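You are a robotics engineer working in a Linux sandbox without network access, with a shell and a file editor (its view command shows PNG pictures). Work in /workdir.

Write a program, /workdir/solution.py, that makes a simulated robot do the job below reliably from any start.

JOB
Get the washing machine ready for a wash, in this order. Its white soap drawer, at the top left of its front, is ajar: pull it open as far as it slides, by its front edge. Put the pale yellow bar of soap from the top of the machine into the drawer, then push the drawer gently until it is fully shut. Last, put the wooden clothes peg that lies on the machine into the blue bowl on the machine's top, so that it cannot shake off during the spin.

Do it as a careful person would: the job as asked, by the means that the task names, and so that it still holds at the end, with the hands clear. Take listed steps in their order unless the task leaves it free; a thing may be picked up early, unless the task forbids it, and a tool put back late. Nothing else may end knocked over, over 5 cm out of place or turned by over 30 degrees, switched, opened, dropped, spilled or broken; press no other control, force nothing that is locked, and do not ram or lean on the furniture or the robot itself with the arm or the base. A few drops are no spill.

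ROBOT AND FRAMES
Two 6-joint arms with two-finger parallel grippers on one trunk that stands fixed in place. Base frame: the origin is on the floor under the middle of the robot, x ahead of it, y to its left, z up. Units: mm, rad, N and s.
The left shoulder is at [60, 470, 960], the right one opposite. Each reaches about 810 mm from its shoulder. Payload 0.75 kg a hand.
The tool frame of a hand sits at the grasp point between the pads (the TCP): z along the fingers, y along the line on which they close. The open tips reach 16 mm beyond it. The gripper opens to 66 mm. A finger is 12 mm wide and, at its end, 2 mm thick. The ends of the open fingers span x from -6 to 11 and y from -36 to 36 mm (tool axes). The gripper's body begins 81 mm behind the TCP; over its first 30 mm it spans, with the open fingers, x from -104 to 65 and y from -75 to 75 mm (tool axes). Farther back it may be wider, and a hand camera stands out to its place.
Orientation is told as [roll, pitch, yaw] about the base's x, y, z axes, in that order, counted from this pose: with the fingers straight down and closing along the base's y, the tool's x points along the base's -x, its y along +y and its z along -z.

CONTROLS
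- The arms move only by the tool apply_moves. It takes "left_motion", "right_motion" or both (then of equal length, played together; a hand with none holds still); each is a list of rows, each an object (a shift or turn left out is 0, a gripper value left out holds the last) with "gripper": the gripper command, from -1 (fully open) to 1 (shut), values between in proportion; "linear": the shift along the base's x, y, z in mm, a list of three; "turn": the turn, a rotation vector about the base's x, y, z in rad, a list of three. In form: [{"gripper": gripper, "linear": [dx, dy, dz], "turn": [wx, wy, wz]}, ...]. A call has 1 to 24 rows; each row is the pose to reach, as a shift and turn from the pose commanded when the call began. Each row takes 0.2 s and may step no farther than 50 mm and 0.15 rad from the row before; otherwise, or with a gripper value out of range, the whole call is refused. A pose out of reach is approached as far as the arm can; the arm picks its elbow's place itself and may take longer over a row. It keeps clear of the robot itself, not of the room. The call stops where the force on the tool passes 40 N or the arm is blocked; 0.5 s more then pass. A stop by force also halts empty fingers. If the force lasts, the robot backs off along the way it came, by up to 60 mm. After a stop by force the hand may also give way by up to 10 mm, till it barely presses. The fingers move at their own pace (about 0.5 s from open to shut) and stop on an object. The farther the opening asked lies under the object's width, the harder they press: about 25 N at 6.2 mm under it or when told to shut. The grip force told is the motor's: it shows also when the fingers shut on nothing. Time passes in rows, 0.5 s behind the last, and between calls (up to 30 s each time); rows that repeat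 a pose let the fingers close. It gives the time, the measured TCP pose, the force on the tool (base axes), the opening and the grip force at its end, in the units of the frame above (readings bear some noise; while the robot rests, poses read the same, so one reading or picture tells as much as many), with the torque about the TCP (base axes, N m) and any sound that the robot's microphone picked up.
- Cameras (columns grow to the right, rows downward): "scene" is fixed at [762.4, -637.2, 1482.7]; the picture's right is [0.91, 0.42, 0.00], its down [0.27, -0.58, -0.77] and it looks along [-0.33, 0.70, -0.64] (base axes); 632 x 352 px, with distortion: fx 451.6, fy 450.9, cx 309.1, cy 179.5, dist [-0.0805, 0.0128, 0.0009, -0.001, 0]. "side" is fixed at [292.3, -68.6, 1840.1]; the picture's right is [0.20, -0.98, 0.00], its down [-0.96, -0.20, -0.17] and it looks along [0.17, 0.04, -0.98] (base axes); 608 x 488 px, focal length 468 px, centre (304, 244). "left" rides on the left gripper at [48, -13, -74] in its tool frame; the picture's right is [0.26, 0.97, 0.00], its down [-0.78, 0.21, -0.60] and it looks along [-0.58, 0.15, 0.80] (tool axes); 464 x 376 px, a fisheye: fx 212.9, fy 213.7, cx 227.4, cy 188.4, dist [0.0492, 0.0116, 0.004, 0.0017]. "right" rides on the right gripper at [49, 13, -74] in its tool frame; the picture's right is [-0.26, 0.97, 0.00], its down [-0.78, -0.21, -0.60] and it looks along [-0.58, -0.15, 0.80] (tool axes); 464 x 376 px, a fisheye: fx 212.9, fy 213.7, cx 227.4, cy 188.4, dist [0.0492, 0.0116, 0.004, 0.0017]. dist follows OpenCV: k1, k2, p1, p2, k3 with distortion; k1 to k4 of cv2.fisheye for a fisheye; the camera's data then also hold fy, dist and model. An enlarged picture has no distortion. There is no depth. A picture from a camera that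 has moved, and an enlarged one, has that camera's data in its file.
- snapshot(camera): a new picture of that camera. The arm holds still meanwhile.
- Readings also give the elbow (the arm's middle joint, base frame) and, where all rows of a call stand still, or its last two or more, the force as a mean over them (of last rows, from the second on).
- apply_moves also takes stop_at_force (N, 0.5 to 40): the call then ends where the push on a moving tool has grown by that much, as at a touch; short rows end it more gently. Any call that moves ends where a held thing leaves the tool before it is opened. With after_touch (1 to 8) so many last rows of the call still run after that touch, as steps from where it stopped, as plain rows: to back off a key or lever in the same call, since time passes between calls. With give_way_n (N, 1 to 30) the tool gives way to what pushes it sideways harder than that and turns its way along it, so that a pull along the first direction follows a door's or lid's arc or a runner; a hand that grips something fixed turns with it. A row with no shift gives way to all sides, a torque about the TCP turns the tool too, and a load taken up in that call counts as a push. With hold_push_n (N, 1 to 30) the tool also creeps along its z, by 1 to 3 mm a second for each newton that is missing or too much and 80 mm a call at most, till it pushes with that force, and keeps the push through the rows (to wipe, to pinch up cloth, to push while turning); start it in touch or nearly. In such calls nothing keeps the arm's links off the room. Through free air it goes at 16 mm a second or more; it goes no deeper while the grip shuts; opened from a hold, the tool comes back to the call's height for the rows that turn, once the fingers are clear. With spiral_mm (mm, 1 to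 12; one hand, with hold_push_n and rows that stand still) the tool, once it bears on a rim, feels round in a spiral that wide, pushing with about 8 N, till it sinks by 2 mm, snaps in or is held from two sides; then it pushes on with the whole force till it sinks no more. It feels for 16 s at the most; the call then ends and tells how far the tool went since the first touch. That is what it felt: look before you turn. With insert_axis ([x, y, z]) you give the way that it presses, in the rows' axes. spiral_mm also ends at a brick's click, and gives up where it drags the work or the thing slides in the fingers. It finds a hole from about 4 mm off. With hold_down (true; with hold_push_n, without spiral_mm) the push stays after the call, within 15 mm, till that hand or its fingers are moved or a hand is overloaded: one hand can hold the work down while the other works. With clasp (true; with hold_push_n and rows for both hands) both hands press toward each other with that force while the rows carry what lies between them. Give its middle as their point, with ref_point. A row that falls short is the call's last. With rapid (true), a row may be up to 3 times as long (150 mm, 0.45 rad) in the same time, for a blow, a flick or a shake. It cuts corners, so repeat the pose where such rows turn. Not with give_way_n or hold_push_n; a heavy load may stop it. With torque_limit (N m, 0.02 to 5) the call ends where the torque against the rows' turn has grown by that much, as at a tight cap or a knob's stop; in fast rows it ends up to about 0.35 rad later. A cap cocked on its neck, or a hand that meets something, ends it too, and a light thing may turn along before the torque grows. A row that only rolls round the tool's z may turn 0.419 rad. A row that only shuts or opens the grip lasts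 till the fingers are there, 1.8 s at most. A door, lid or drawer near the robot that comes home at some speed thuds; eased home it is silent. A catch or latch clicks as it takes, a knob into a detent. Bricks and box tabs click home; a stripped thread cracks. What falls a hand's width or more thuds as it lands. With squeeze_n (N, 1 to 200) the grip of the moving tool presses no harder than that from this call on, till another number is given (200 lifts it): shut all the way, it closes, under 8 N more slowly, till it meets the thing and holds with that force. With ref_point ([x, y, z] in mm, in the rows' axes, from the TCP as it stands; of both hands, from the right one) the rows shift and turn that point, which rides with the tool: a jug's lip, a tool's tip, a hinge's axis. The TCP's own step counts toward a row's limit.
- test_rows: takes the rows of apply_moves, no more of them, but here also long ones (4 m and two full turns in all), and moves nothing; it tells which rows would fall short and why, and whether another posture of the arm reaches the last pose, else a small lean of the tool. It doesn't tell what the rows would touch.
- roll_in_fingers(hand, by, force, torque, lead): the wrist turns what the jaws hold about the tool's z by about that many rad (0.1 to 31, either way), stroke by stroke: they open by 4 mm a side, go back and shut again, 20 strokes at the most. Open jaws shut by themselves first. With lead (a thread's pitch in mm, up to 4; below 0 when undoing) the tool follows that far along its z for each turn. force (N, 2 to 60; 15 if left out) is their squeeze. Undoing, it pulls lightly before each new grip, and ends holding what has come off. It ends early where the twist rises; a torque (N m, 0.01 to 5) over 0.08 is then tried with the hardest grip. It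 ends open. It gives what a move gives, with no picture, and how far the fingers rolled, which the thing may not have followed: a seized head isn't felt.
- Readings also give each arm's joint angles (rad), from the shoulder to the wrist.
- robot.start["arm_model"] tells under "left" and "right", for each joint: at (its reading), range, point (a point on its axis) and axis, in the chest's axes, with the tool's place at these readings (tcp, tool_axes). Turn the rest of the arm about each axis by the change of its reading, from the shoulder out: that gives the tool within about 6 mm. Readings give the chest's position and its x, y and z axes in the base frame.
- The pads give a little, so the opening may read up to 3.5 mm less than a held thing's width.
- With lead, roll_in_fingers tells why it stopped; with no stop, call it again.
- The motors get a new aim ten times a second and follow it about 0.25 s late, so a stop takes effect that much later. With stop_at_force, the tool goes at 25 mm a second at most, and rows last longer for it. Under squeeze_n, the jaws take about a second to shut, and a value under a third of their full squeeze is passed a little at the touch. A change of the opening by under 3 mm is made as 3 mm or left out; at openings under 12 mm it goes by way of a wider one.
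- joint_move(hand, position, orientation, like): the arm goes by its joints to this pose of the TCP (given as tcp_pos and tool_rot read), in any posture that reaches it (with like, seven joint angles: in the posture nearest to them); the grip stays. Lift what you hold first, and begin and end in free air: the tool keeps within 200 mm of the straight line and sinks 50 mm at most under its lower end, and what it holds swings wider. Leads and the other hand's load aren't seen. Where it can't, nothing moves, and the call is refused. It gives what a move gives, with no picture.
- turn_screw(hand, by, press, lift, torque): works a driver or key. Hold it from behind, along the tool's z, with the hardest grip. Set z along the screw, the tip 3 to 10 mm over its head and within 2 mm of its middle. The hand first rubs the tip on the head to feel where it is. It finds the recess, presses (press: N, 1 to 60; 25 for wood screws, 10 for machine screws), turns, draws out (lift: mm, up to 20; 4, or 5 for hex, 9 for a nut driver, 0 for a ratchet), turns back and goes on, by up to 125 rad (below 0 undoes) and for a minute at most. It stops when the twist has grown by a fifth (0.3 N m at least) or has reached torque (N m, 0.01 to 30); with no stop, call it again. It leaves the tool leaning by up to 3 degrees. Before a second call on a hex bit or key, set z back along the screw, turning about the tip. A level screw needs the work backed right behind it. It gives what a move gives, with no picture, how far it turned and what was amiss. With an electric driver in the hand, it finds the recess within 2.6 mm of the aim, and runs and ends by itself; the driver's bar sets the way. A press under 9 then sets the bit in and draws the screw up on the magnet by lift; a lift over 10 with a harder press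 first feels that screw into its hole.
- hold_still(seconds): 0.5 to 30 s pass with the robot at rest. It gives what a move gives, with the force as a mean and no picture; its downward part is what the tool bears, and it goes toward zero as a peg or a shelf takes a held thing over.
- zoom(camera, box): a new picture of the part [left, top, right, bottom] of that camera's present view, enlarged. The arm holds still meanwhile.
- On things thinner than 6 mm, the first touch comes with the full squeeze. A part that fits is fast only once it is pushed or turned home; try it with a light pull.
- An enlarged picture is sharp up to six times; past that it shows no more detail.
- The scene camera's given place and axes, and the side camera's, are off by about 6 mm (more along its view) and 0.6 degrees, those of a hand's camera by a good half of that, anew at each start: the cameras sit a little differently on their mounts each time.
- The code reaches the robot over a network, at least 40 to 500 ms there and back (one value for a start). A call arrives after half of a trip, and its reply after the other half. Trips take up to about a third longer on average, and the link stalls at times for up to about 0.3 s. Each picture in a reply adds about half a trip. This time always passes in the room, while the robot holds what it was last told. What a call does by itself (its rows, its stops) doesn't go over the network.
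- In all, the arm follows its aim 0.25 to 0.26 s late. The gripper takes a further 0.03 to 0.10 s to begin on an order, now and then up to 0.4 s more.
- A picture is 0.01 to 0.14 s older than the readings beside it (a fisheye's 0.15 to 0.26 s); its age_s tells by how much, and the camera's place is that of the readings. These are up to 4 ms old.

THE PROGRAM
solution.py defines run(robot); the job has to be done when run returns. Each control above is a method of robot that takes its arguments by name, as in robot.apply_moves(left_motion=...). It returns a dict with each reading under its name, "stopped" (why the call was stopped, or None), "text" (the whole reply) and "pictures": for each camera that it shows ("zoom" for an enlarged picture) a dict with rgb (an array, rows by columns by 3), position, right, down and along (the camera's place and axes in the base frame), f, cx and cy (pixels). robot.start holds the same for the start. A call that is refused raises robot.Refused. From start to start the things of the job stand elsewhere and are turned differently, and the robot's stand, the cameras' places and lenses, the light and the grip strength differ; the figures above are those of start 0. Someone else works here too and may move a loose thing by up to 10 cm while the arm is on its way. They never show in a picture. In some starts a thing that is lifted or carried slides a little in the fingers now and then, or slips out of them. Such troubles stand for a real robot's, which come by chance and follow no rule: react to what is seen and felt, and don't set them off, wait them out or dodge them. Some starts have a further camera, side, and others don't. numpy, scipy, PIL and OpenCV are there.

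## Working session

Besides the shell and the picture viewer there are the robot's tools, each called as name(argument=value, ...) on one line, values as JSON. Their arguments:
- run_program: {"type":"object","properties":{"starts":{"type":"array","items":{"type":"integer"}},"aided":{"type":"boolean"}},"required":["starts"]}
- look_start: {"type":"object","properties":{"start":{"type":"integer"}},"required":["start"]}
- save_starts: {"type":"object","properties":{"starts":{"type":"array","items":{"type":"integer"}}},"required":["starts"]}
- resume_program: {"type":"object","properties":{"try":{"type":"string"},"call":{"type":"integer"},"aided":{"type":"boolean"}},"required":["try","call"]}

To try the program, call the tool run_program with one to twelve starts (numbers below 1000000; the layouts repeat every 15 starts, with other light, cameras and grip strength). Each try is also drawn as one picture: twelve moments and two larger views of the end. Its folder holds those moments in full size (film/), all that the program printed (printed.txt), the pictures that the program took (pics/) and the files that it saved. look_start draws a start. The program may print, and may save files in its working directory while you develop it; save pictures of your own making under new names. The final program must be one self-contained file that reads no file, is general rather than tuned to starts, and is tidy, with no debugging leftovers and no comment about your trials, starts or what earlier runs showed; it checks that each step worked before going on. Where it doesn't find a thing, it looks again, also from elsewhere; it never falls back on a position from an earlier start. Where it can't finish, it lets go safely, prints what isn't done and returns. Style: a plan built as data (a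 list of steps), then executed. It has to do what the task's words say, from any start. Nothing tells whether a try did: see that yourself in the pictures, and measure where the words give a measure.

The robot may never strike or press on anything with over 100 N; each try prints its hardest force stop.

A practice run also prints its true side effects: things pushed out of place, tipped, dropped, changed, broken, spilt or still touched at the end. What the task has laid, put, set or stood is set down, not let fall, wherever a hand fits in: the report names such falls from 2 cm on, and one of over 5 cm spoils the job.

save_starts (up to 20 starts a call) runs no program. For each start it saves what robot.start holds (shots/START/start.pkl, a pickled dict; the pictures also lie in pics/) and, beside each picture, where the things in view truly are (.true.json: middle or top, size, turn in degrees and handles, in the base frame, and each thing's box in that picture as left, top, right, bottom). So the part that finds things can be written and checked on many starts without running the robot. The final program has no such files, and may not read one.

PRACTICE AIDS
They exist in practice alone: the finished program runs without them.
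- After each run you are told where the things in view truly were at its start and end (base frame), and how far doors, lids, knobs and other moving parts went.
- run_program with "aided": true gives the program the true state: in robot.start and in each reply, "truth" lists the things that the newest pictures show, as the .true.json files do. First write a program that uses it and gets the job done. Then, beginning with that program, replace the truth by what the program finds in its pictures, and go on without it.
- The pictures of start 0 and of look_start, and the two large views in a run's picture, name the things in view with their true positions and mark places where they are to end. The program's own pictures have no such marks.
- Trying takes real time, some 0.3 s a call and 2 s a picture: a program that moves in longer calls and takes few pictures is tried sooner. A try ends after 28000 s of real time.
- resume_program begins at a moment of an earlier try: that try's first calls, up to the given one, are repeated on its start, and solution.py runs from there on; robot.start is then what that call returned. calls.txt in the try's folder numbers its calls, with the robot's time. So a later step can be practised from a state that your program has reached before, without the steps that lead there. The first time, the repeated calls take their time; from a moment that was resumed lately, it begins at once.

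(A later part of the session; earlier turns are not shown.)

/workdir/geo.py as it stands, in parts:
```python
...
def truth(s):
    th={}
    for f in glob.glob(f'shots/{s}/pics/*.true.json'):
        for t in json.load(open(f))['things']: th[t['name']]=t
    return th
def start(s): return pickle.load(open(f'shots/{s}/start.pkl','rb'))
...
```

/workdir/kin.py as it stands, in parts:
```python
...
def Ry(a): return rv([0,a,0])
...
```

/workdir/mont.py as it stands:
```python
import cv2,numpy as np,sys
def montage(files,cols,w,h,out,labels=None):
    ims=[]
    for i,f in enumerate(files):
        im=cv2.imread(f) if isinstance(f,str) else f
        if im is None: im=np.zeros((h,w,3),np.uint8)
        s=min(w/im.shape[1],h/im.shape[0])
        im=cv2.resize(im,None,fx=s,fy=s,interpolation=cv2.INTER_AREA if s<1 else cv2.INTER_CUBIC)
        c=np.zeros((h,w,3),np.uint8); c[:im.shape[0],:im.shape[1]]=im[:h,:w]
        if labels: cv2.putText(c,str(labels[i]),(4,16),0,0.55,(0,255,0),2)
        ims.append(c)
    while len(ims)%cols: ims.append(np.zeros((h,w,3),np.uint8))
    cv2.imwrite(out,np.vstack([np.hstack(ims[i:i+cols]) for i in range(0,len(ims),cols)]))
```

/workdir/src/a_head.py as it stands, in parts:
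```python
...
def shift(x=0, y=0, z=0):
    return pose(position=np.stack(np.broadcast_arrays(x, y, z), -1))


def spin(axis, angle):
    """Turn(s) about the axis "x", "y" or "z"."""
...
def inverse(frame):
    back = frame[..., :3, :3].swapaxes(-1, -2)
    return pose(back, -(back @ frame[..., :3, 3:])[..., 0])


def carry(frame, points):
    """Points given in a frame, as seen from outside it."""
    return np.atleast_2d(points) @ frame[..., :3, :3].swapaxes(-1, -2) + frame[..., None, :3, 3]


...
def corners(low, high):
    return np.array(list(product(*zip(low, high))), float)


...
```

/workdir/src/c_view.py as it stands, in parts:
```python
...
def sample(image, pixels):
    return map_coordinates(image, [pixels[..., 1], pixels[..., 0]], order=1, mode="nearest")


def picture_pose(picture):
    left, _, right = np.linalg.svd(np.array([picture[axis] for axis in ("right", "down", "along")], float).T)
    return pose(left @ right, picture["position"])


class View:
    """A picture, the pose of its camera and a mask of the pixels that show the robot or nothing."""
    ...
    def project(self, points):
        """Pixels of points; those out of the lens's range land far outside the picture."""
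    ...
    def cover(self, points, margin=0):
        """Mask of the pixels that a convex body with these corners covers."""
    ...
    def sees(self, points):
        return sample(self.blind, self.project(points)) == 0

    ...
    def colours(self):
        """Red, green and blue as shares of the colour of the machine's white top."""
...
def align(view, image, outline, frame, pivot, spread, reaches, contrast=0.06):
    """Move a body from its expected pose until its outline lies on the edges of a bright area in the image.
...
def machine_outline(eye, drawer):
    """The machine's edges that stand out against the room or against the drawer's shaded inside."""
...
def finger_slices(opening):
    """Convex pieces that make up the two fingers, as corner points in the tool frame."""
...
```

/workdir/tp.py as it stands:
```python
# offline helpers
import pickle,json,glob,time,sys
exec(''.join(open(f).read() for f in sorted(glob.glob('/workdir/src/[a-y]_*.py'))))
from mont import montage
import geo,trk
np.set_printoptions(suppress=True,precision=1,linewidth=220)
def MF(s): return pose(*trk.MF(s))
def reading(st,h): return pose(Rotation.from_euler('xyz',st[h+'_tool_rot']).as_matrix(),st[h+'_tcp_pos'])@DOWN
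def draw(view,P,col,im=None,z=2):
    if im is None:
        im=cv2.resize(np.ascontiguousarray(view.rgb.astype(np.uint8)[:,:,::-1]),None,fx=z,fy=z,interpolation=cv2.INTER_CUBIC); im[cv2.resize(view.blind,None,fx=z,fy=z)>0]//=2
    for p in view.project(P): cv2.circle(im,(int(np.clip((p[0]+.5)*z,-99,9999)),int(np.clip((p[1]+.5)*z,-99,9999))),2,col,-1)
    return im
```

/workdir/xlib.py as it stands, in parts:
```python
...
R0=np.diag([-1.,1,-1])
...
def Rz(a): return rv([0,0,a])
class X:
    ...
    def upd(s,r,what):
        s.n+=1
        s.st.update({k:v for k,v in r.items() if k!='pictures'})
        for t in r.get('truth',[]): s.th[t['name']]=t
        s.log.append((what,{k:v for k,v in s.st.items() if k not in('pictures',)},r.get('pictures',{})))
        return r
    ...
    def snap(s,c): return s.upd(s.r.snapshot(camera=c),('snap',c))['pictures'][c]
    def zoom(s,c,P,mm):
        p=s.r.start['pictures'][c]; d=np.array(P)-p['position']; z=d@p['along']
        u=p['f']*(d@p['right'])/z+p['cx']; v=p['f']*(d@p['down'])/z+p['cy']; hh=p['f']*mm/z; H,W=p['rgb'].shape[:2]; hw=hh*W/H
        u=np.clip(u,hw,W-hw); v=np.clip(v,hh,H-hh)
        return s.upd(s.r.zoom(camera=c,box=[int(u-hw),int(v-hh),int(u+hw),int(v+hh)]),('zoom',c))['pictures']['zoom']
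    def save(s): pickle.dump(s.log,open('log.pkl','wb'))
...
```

```bash
cd /workdir
cat >> tp.py <<'EOF'
NAMES={'soap':'home-made soap bar','peg':'clothes peg','bowl':'bowl'}
def true_pose(th,n,M):
    t=th[NAMES[n]]; return inverse(M)@shift(*t['centre'])@spin('z',np.radians(t['yaw']))
EOF
cat > t1.py <<'EOF'
exec(open('tp.py').read())
np.set_printoptions(precision=2)
rows={}
for s in range(40):
    st=geo.start(s); M=MF(s); th=geo.truth(s)
    for c,p in st['pictures'].items():
        v=View(p,inverse(M)@picture_pose(p)); sp=[6,6,6,.012,.012,.012,.1]; piv=shift(*v.eye); re=(10,6,4,3,3)
        if c in('left','right'):
            tool=inverse(M)@reading(st,c); sp=[6,6,6,.05,.05,.05,.1]; re=(30,20,12,8,5,3,3)
            for f in finger_slices(66): v.blind|=v.cover(carry(tool,f),12)
        F=align(v,v.colours().min(0),lambda e,d:machine_outline(e,40+d),np.eye(4),piv,sp,re); v.frame=inverse(F.frame)@v.frame
        if F.found[0]<.6*F.visible[0] or F.found[0]<30: continue
        r,g,b=v.colours()
        for n,P in (('soap',corners((-22,-14,-8),(22,14,10))),('peg',corners((-26,-2,2),(26,2,3))),('bowl',np.array([[68*np.cos(a),68*np.sin(a),24] for a in np.arange(12)*.52]))):
            P=carry(true_pose(th,n,M),P)
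            if not v.sees(P).all(): continue
            uv=v.project(P); R,G,B=(sample(k,uv) for k in (r,g,b))
            rows.setdefault((n,c in('left','right')),[]).append([s,*np.median([R,G,B,(2*G-R-B)/(G+.1),(R-B)/(R+.1),(B-(R+G)/2)/(B+.1),(R-G)/(R+.1)],1)])
        for n,P in (('top',np.array([[x,-y,850.] for x in range(20,300,20) for y in range(20,580,20)])),('floor',np.array([[-x,-y,850.] for x in range(80,150,20) for y in range(220,500,20)])),('iron',np.array([[400,-300,900.]]))):
            P=P[v.sees(P)]
            if len(P)<10: continue
            uv=v.project(P); R,G,B=(sample(k,uv) for k in (r,g,b))
            for pc in ((12,88) if n=='top' else (50,)): rows.setdefault((n+str(pc),c in('left','right')),[]).append([s,*np.percentile([R,G,B,(2*G-R-B)/(G+.1),(R-B)/(R+.1),(B-(R+G)/2)/(B+.1),(R-G)/(R+.1)],pc,axis=1)])
print('R G B yel warm blue red')
for k,a in sorted(rows.items()):
    a=np.array(a); print(k,len(a)); print(np.percentile(a[:,1:],[3,50,97],axis=0))
EOF
python t1.py
```

```text
R G B yel warm blue red
('bowl', False) 75
[[ 0.36  0.38  0.5  -0.23 -0.37  0.09 -0.08]
 [ 0.48  0.49  0.6  -0.14 -0.2   0.16 -0.03]
 [ 0.67  0.69  0.77 -0.07 -0.09  0.24 -0.  ]]
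('bowl', True) 9
[[ 0.76  0.77  0.8  -0.07 -0.11 -0.   -0.03]
 [ 0.9   0.9   0.88 -0.01 -0.02  0.02 -0.01]
 [ 0.95  0.96  0.95  0.    0.    0.08  0.  ]]
('floor50', False) 75
[[ 0.2   0.18  0.17 -0.17  0.04 -1.03  0.04]
 [ 0.64  0.43  0.28 -0.13  0.41 -0.47  0.26]
 [ 0.84  0.7   0.68 -0.02  0.59 -0.03  0.34]]
('floor50', True) 51
[[ 0.53  0.33  0.15 -0.13  0.12 -0.76  0.06]
 [ 0.61  0.43  0.29 -0.06  0.27 -0.25  0.17]
 [ 0.81  0.74  0.69 -0.01  0.52 -0.1   0.3 ]]
('peg', False) 75
[[ 0.57  0.46  0.34 -0.02  0.15 -0.45  0.07]
 [ 0.74  0.64  0.55  0.    0.24 -0.25  0.12]
 [ 0.85  0.76  0.68  0.02  0.37 -0.13  0.19]]
('peg', True) 10
[[ 0.67  0.56  0.41 -0.01  0.13 -0.48  0.06]
 [ 0.79  0.65  0.51  0.03  0.26 -0.28  0.12]
 [ 0.96  0.88  0.78  0.05  0.39 -0.11  0.2 ]]
('soap', False) 75
[[ 0.87  0.8   0.55  0.17  0.29 -0.46  0.06]
 [ 0.94  0.87  0.61  0.19  0.32 -0.42  0.07]
 [ 1.    0.93  0.67  0.21  0.34 -0.36  0.08]]
('soap', True) 18
[[ 0.92  0.85  0.6   0.14  0.15 -0.43  0.  ]
 [ 0.98  0.93  0.67  0.19  0.29 -0.37  0.05]
 [ 1.    1.    0.84  0.22  0.32 -0.17  0.06]]
('top12', False) 75
[[ 0.66  0.66  0.62 -0.02 -0.04 -0.07 -0.01]
 [ 0.81  0.8   0.74 -0.01 -0.01 -0.04 -0.01]
 [ 0.91  0.9   0.87  0.   -0.01 -0.02 -0.  ]]
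('top12', True) 57
[[ 0.75  0.72  0.68 -0.05 -0.05 -0.2  -0.02]
 [ 0.95  0.92  0.84 -0.01 -0.01 -0.03 -0.  ]
 [ 1.    0.99  0.99  0.   -0.   -0.   -0.  ]]
('top88', False) 75
[[1.01 1.01 1.02 0.01 0.02 0.01 0.01]
 [1.04 1.04 1.05 0.02 0.05 0.01 0.02]
 [1.09 1.09 1.11 0.03 0.08 0.03 0.03]]
('top88', True) 57
[[1.   1.   1.   0.   0.   0.   0.  ]
 [1.   1.   1.01 0.02 0.03 0.   0.01]
 [1.01 1.02 1.02 0.12 0.18 0.04 0.05]]
```

```bash
cd /workdir; cat > body.py <<'EOF'
def run(robot):
    x=X(robot); x.show=lambda *a,**k:None
    def eul(R): return [float(v) for v in Rot.from_matrix(R@R0).as_euler('xyz')]
    def go(h,p,R): x.upd(robot.joint_move(hand=h,position=[float(v) for v in p],orientation=eul(R)),'jm')
    try:
        go('left',[260,400,1150],R0); go('right',[260,-400,1150],R0)
        for c in ('scene','side'): x.snap(c)
        for n,mm in (('bowl',90),('clothes peg',60),('home-made soap bar',60)):
            for c in ('scene','side'): x.zoom(c,x.th[n]['centre'],mm)
        b=np.array(x.th['bowl']['centre']); h='right'
        for dx,z,l in ((-130,930,.5),(-60,980,.3),(0,980,.2)):
            go(h,[b[0]+dx,b[1],z],Rz(.3)@Ry(-l)@R0); x.snap(h)
        b=np.array(x.th['clothes peg']['centre'])
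        for dx,z,l in ((-30,930,.4),(0,900,.5)):
            go(h,[b[0]+dx,b[1],z],Rz(.6)@Ry(-l)@R0); x.snap(h)
        go('right',[260,-400,1150],R0); h='left'
        b=np.array(x.th['home-made soap bar']['centre'])
        for dx,z,l in ((-30,950,.4),(0,920,.5)):
            go(h,[b[0]+dx,b[1],z],Rz(-.6)@Ry(-l)@R0); x.snap(h)
    finally: x.save()
EOF
cat xlib.py kin.py body.py > solution.py
```

```text
(no output)
```

run_program(starts=[2], aided=true)

```text
start 2: the program ran to its end; ended at 19 s after 25 calls; force stops 0; side effects: none; picture: runs/010_start2/film.png
truly, at the start (base frame, mm): washing machine soap drawer middle [507.0, 106.0, 770.0], slid to 40.0 (shut 0.0, open 200.0); home-made soap bar middle [597.0, 79.0, 867.0], turned 131.0 degrees; clothes peg middle [597.0, -86.0, 855.0], turned 28.0 degrees; bowl middle [578.0, -241.0, 877.0], turned -16.0 degrees; washing machine program dial middle [456.0, -75.0, 776.0], turned to -0.0 degrees (shut 0.0, open 315.0)
truly, at the end (base frame, mm): washing machine soap drawer middle [507.0, 106.0, 770.0], slid to 40.0 (shut 0.0, open 200.0); home-made soap bar middle [597.0, 79.0, 867.0], turned 131.0 degrees; clothes peg middle [597.0, -86.0, 855.0], turned 28.0 degrees; bowl middle [578.0, -241.0, 877.0], turned -16.0 degrees; washing machine program dial middle [456.0, -75.0, 776.0], turned to -0.0 degrees (shut 0.0, open 315.0); iron heat dial middle [905.0, -115.0, 929.0], turned to 0.0 degrees (shut 0.0, open 270.0); iron middle [905.0, -100.0, 926.0], turned -90.0 degrees; clay cup middle [581.0, -540.0, 915.0], turned 43.0 degrees
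truly, parts that move: washing machine soap drawer slides from 0 (shut) to 200 (open) mm: 40 at the start, 40 to 40 on the way, 40 at the end; washing machine program dial turns from 0 (shut) to 315 (open) degrees: -0 at the start, -0 to -0 on the way, -0 at the end; washing machine power button slides from 0 (shut) to 2 (open) mm: -0 at the start, -0 to -0 on the way, -0 at the end; washing machine start button slides from 0 (shut) to 2 (open) mm: -0 at the start, -0 to -0 on the way, -0 at the end; iron heat dial turns from 0 (shut) to 270 (open) degrees: 0 at the start, 0 to 0 on the way, 0 at the end; kettle switch turns from 0 (shut) to 14 (open) degrees: 0 at the start, 0 to 0 on the way, 0 at the end; kettle lid turns from 0 (shut) to 82 (open) degrees: -0 at the start, -0 to -0 on the way, -0 at the end
```

```bash
cd /workdir; cat > t1.py <<'EOF'
exec(open('tp.py').read())
L=pickle.load(open('runs/010_start2/log.pkl','rb'))
ims=[p['rgb'][:,:,::-1].copy() for w,st,P in L for p in P.values() if w[0] in('snap','zoom')]
montage(ims,4,490,390,'view/a.png',list(range(20)))
EOF
python t1.py
```

```text
(no output)
```

View /workdir/view/a.png

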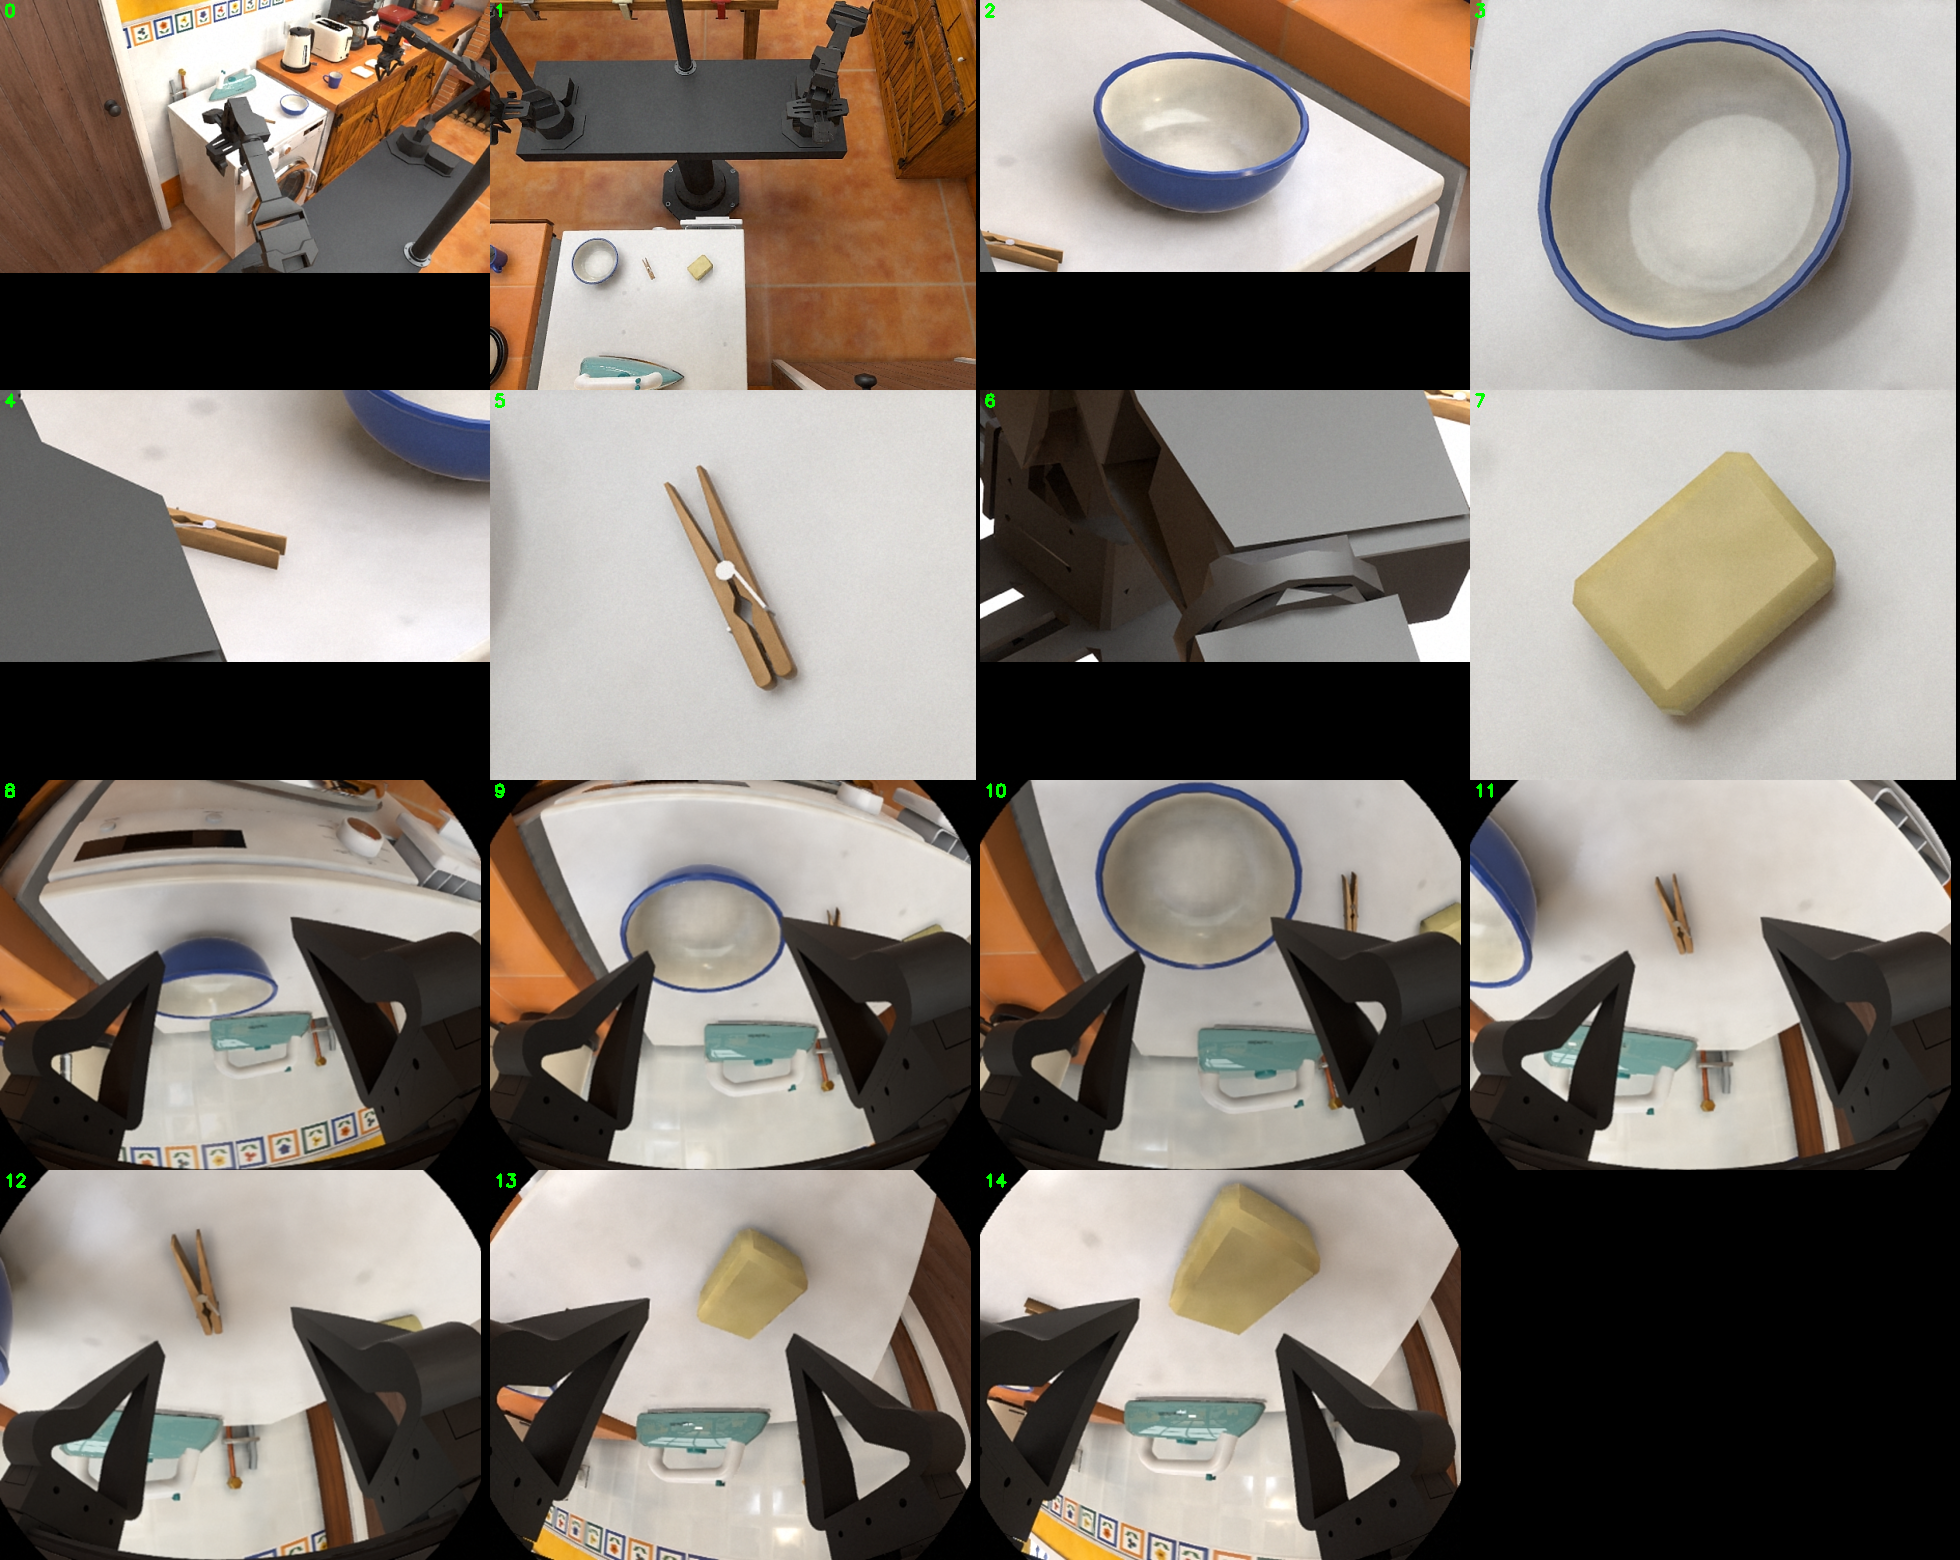

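```bash
cd /workdir; cat > t1.py <<'EOF'
exec(open('tp.py').read())
ims=[];lab=[]
for s,c in ((2,'side'),(1,'scene'),(8,'scene'),(9,'scene')):
    p=geo.start(s)['pictures'][c]; v=View(p,picture_pose(p)); im=None
    for z,col in ((833,(0,255,0)),):
        P=[(x,y,z) for x in (-200,150) for y in np.arange(-600,601,20)]+[(x,y,z) for y in (-600,600) for x in np.arange(-200,151,20)]
        im=draw(v,np.array(P,float),col,im)
    ims.append(im)
montage(ims,2,950,600,'view/a.png')
EOF
python t1.py
```

```text
(no output)
```

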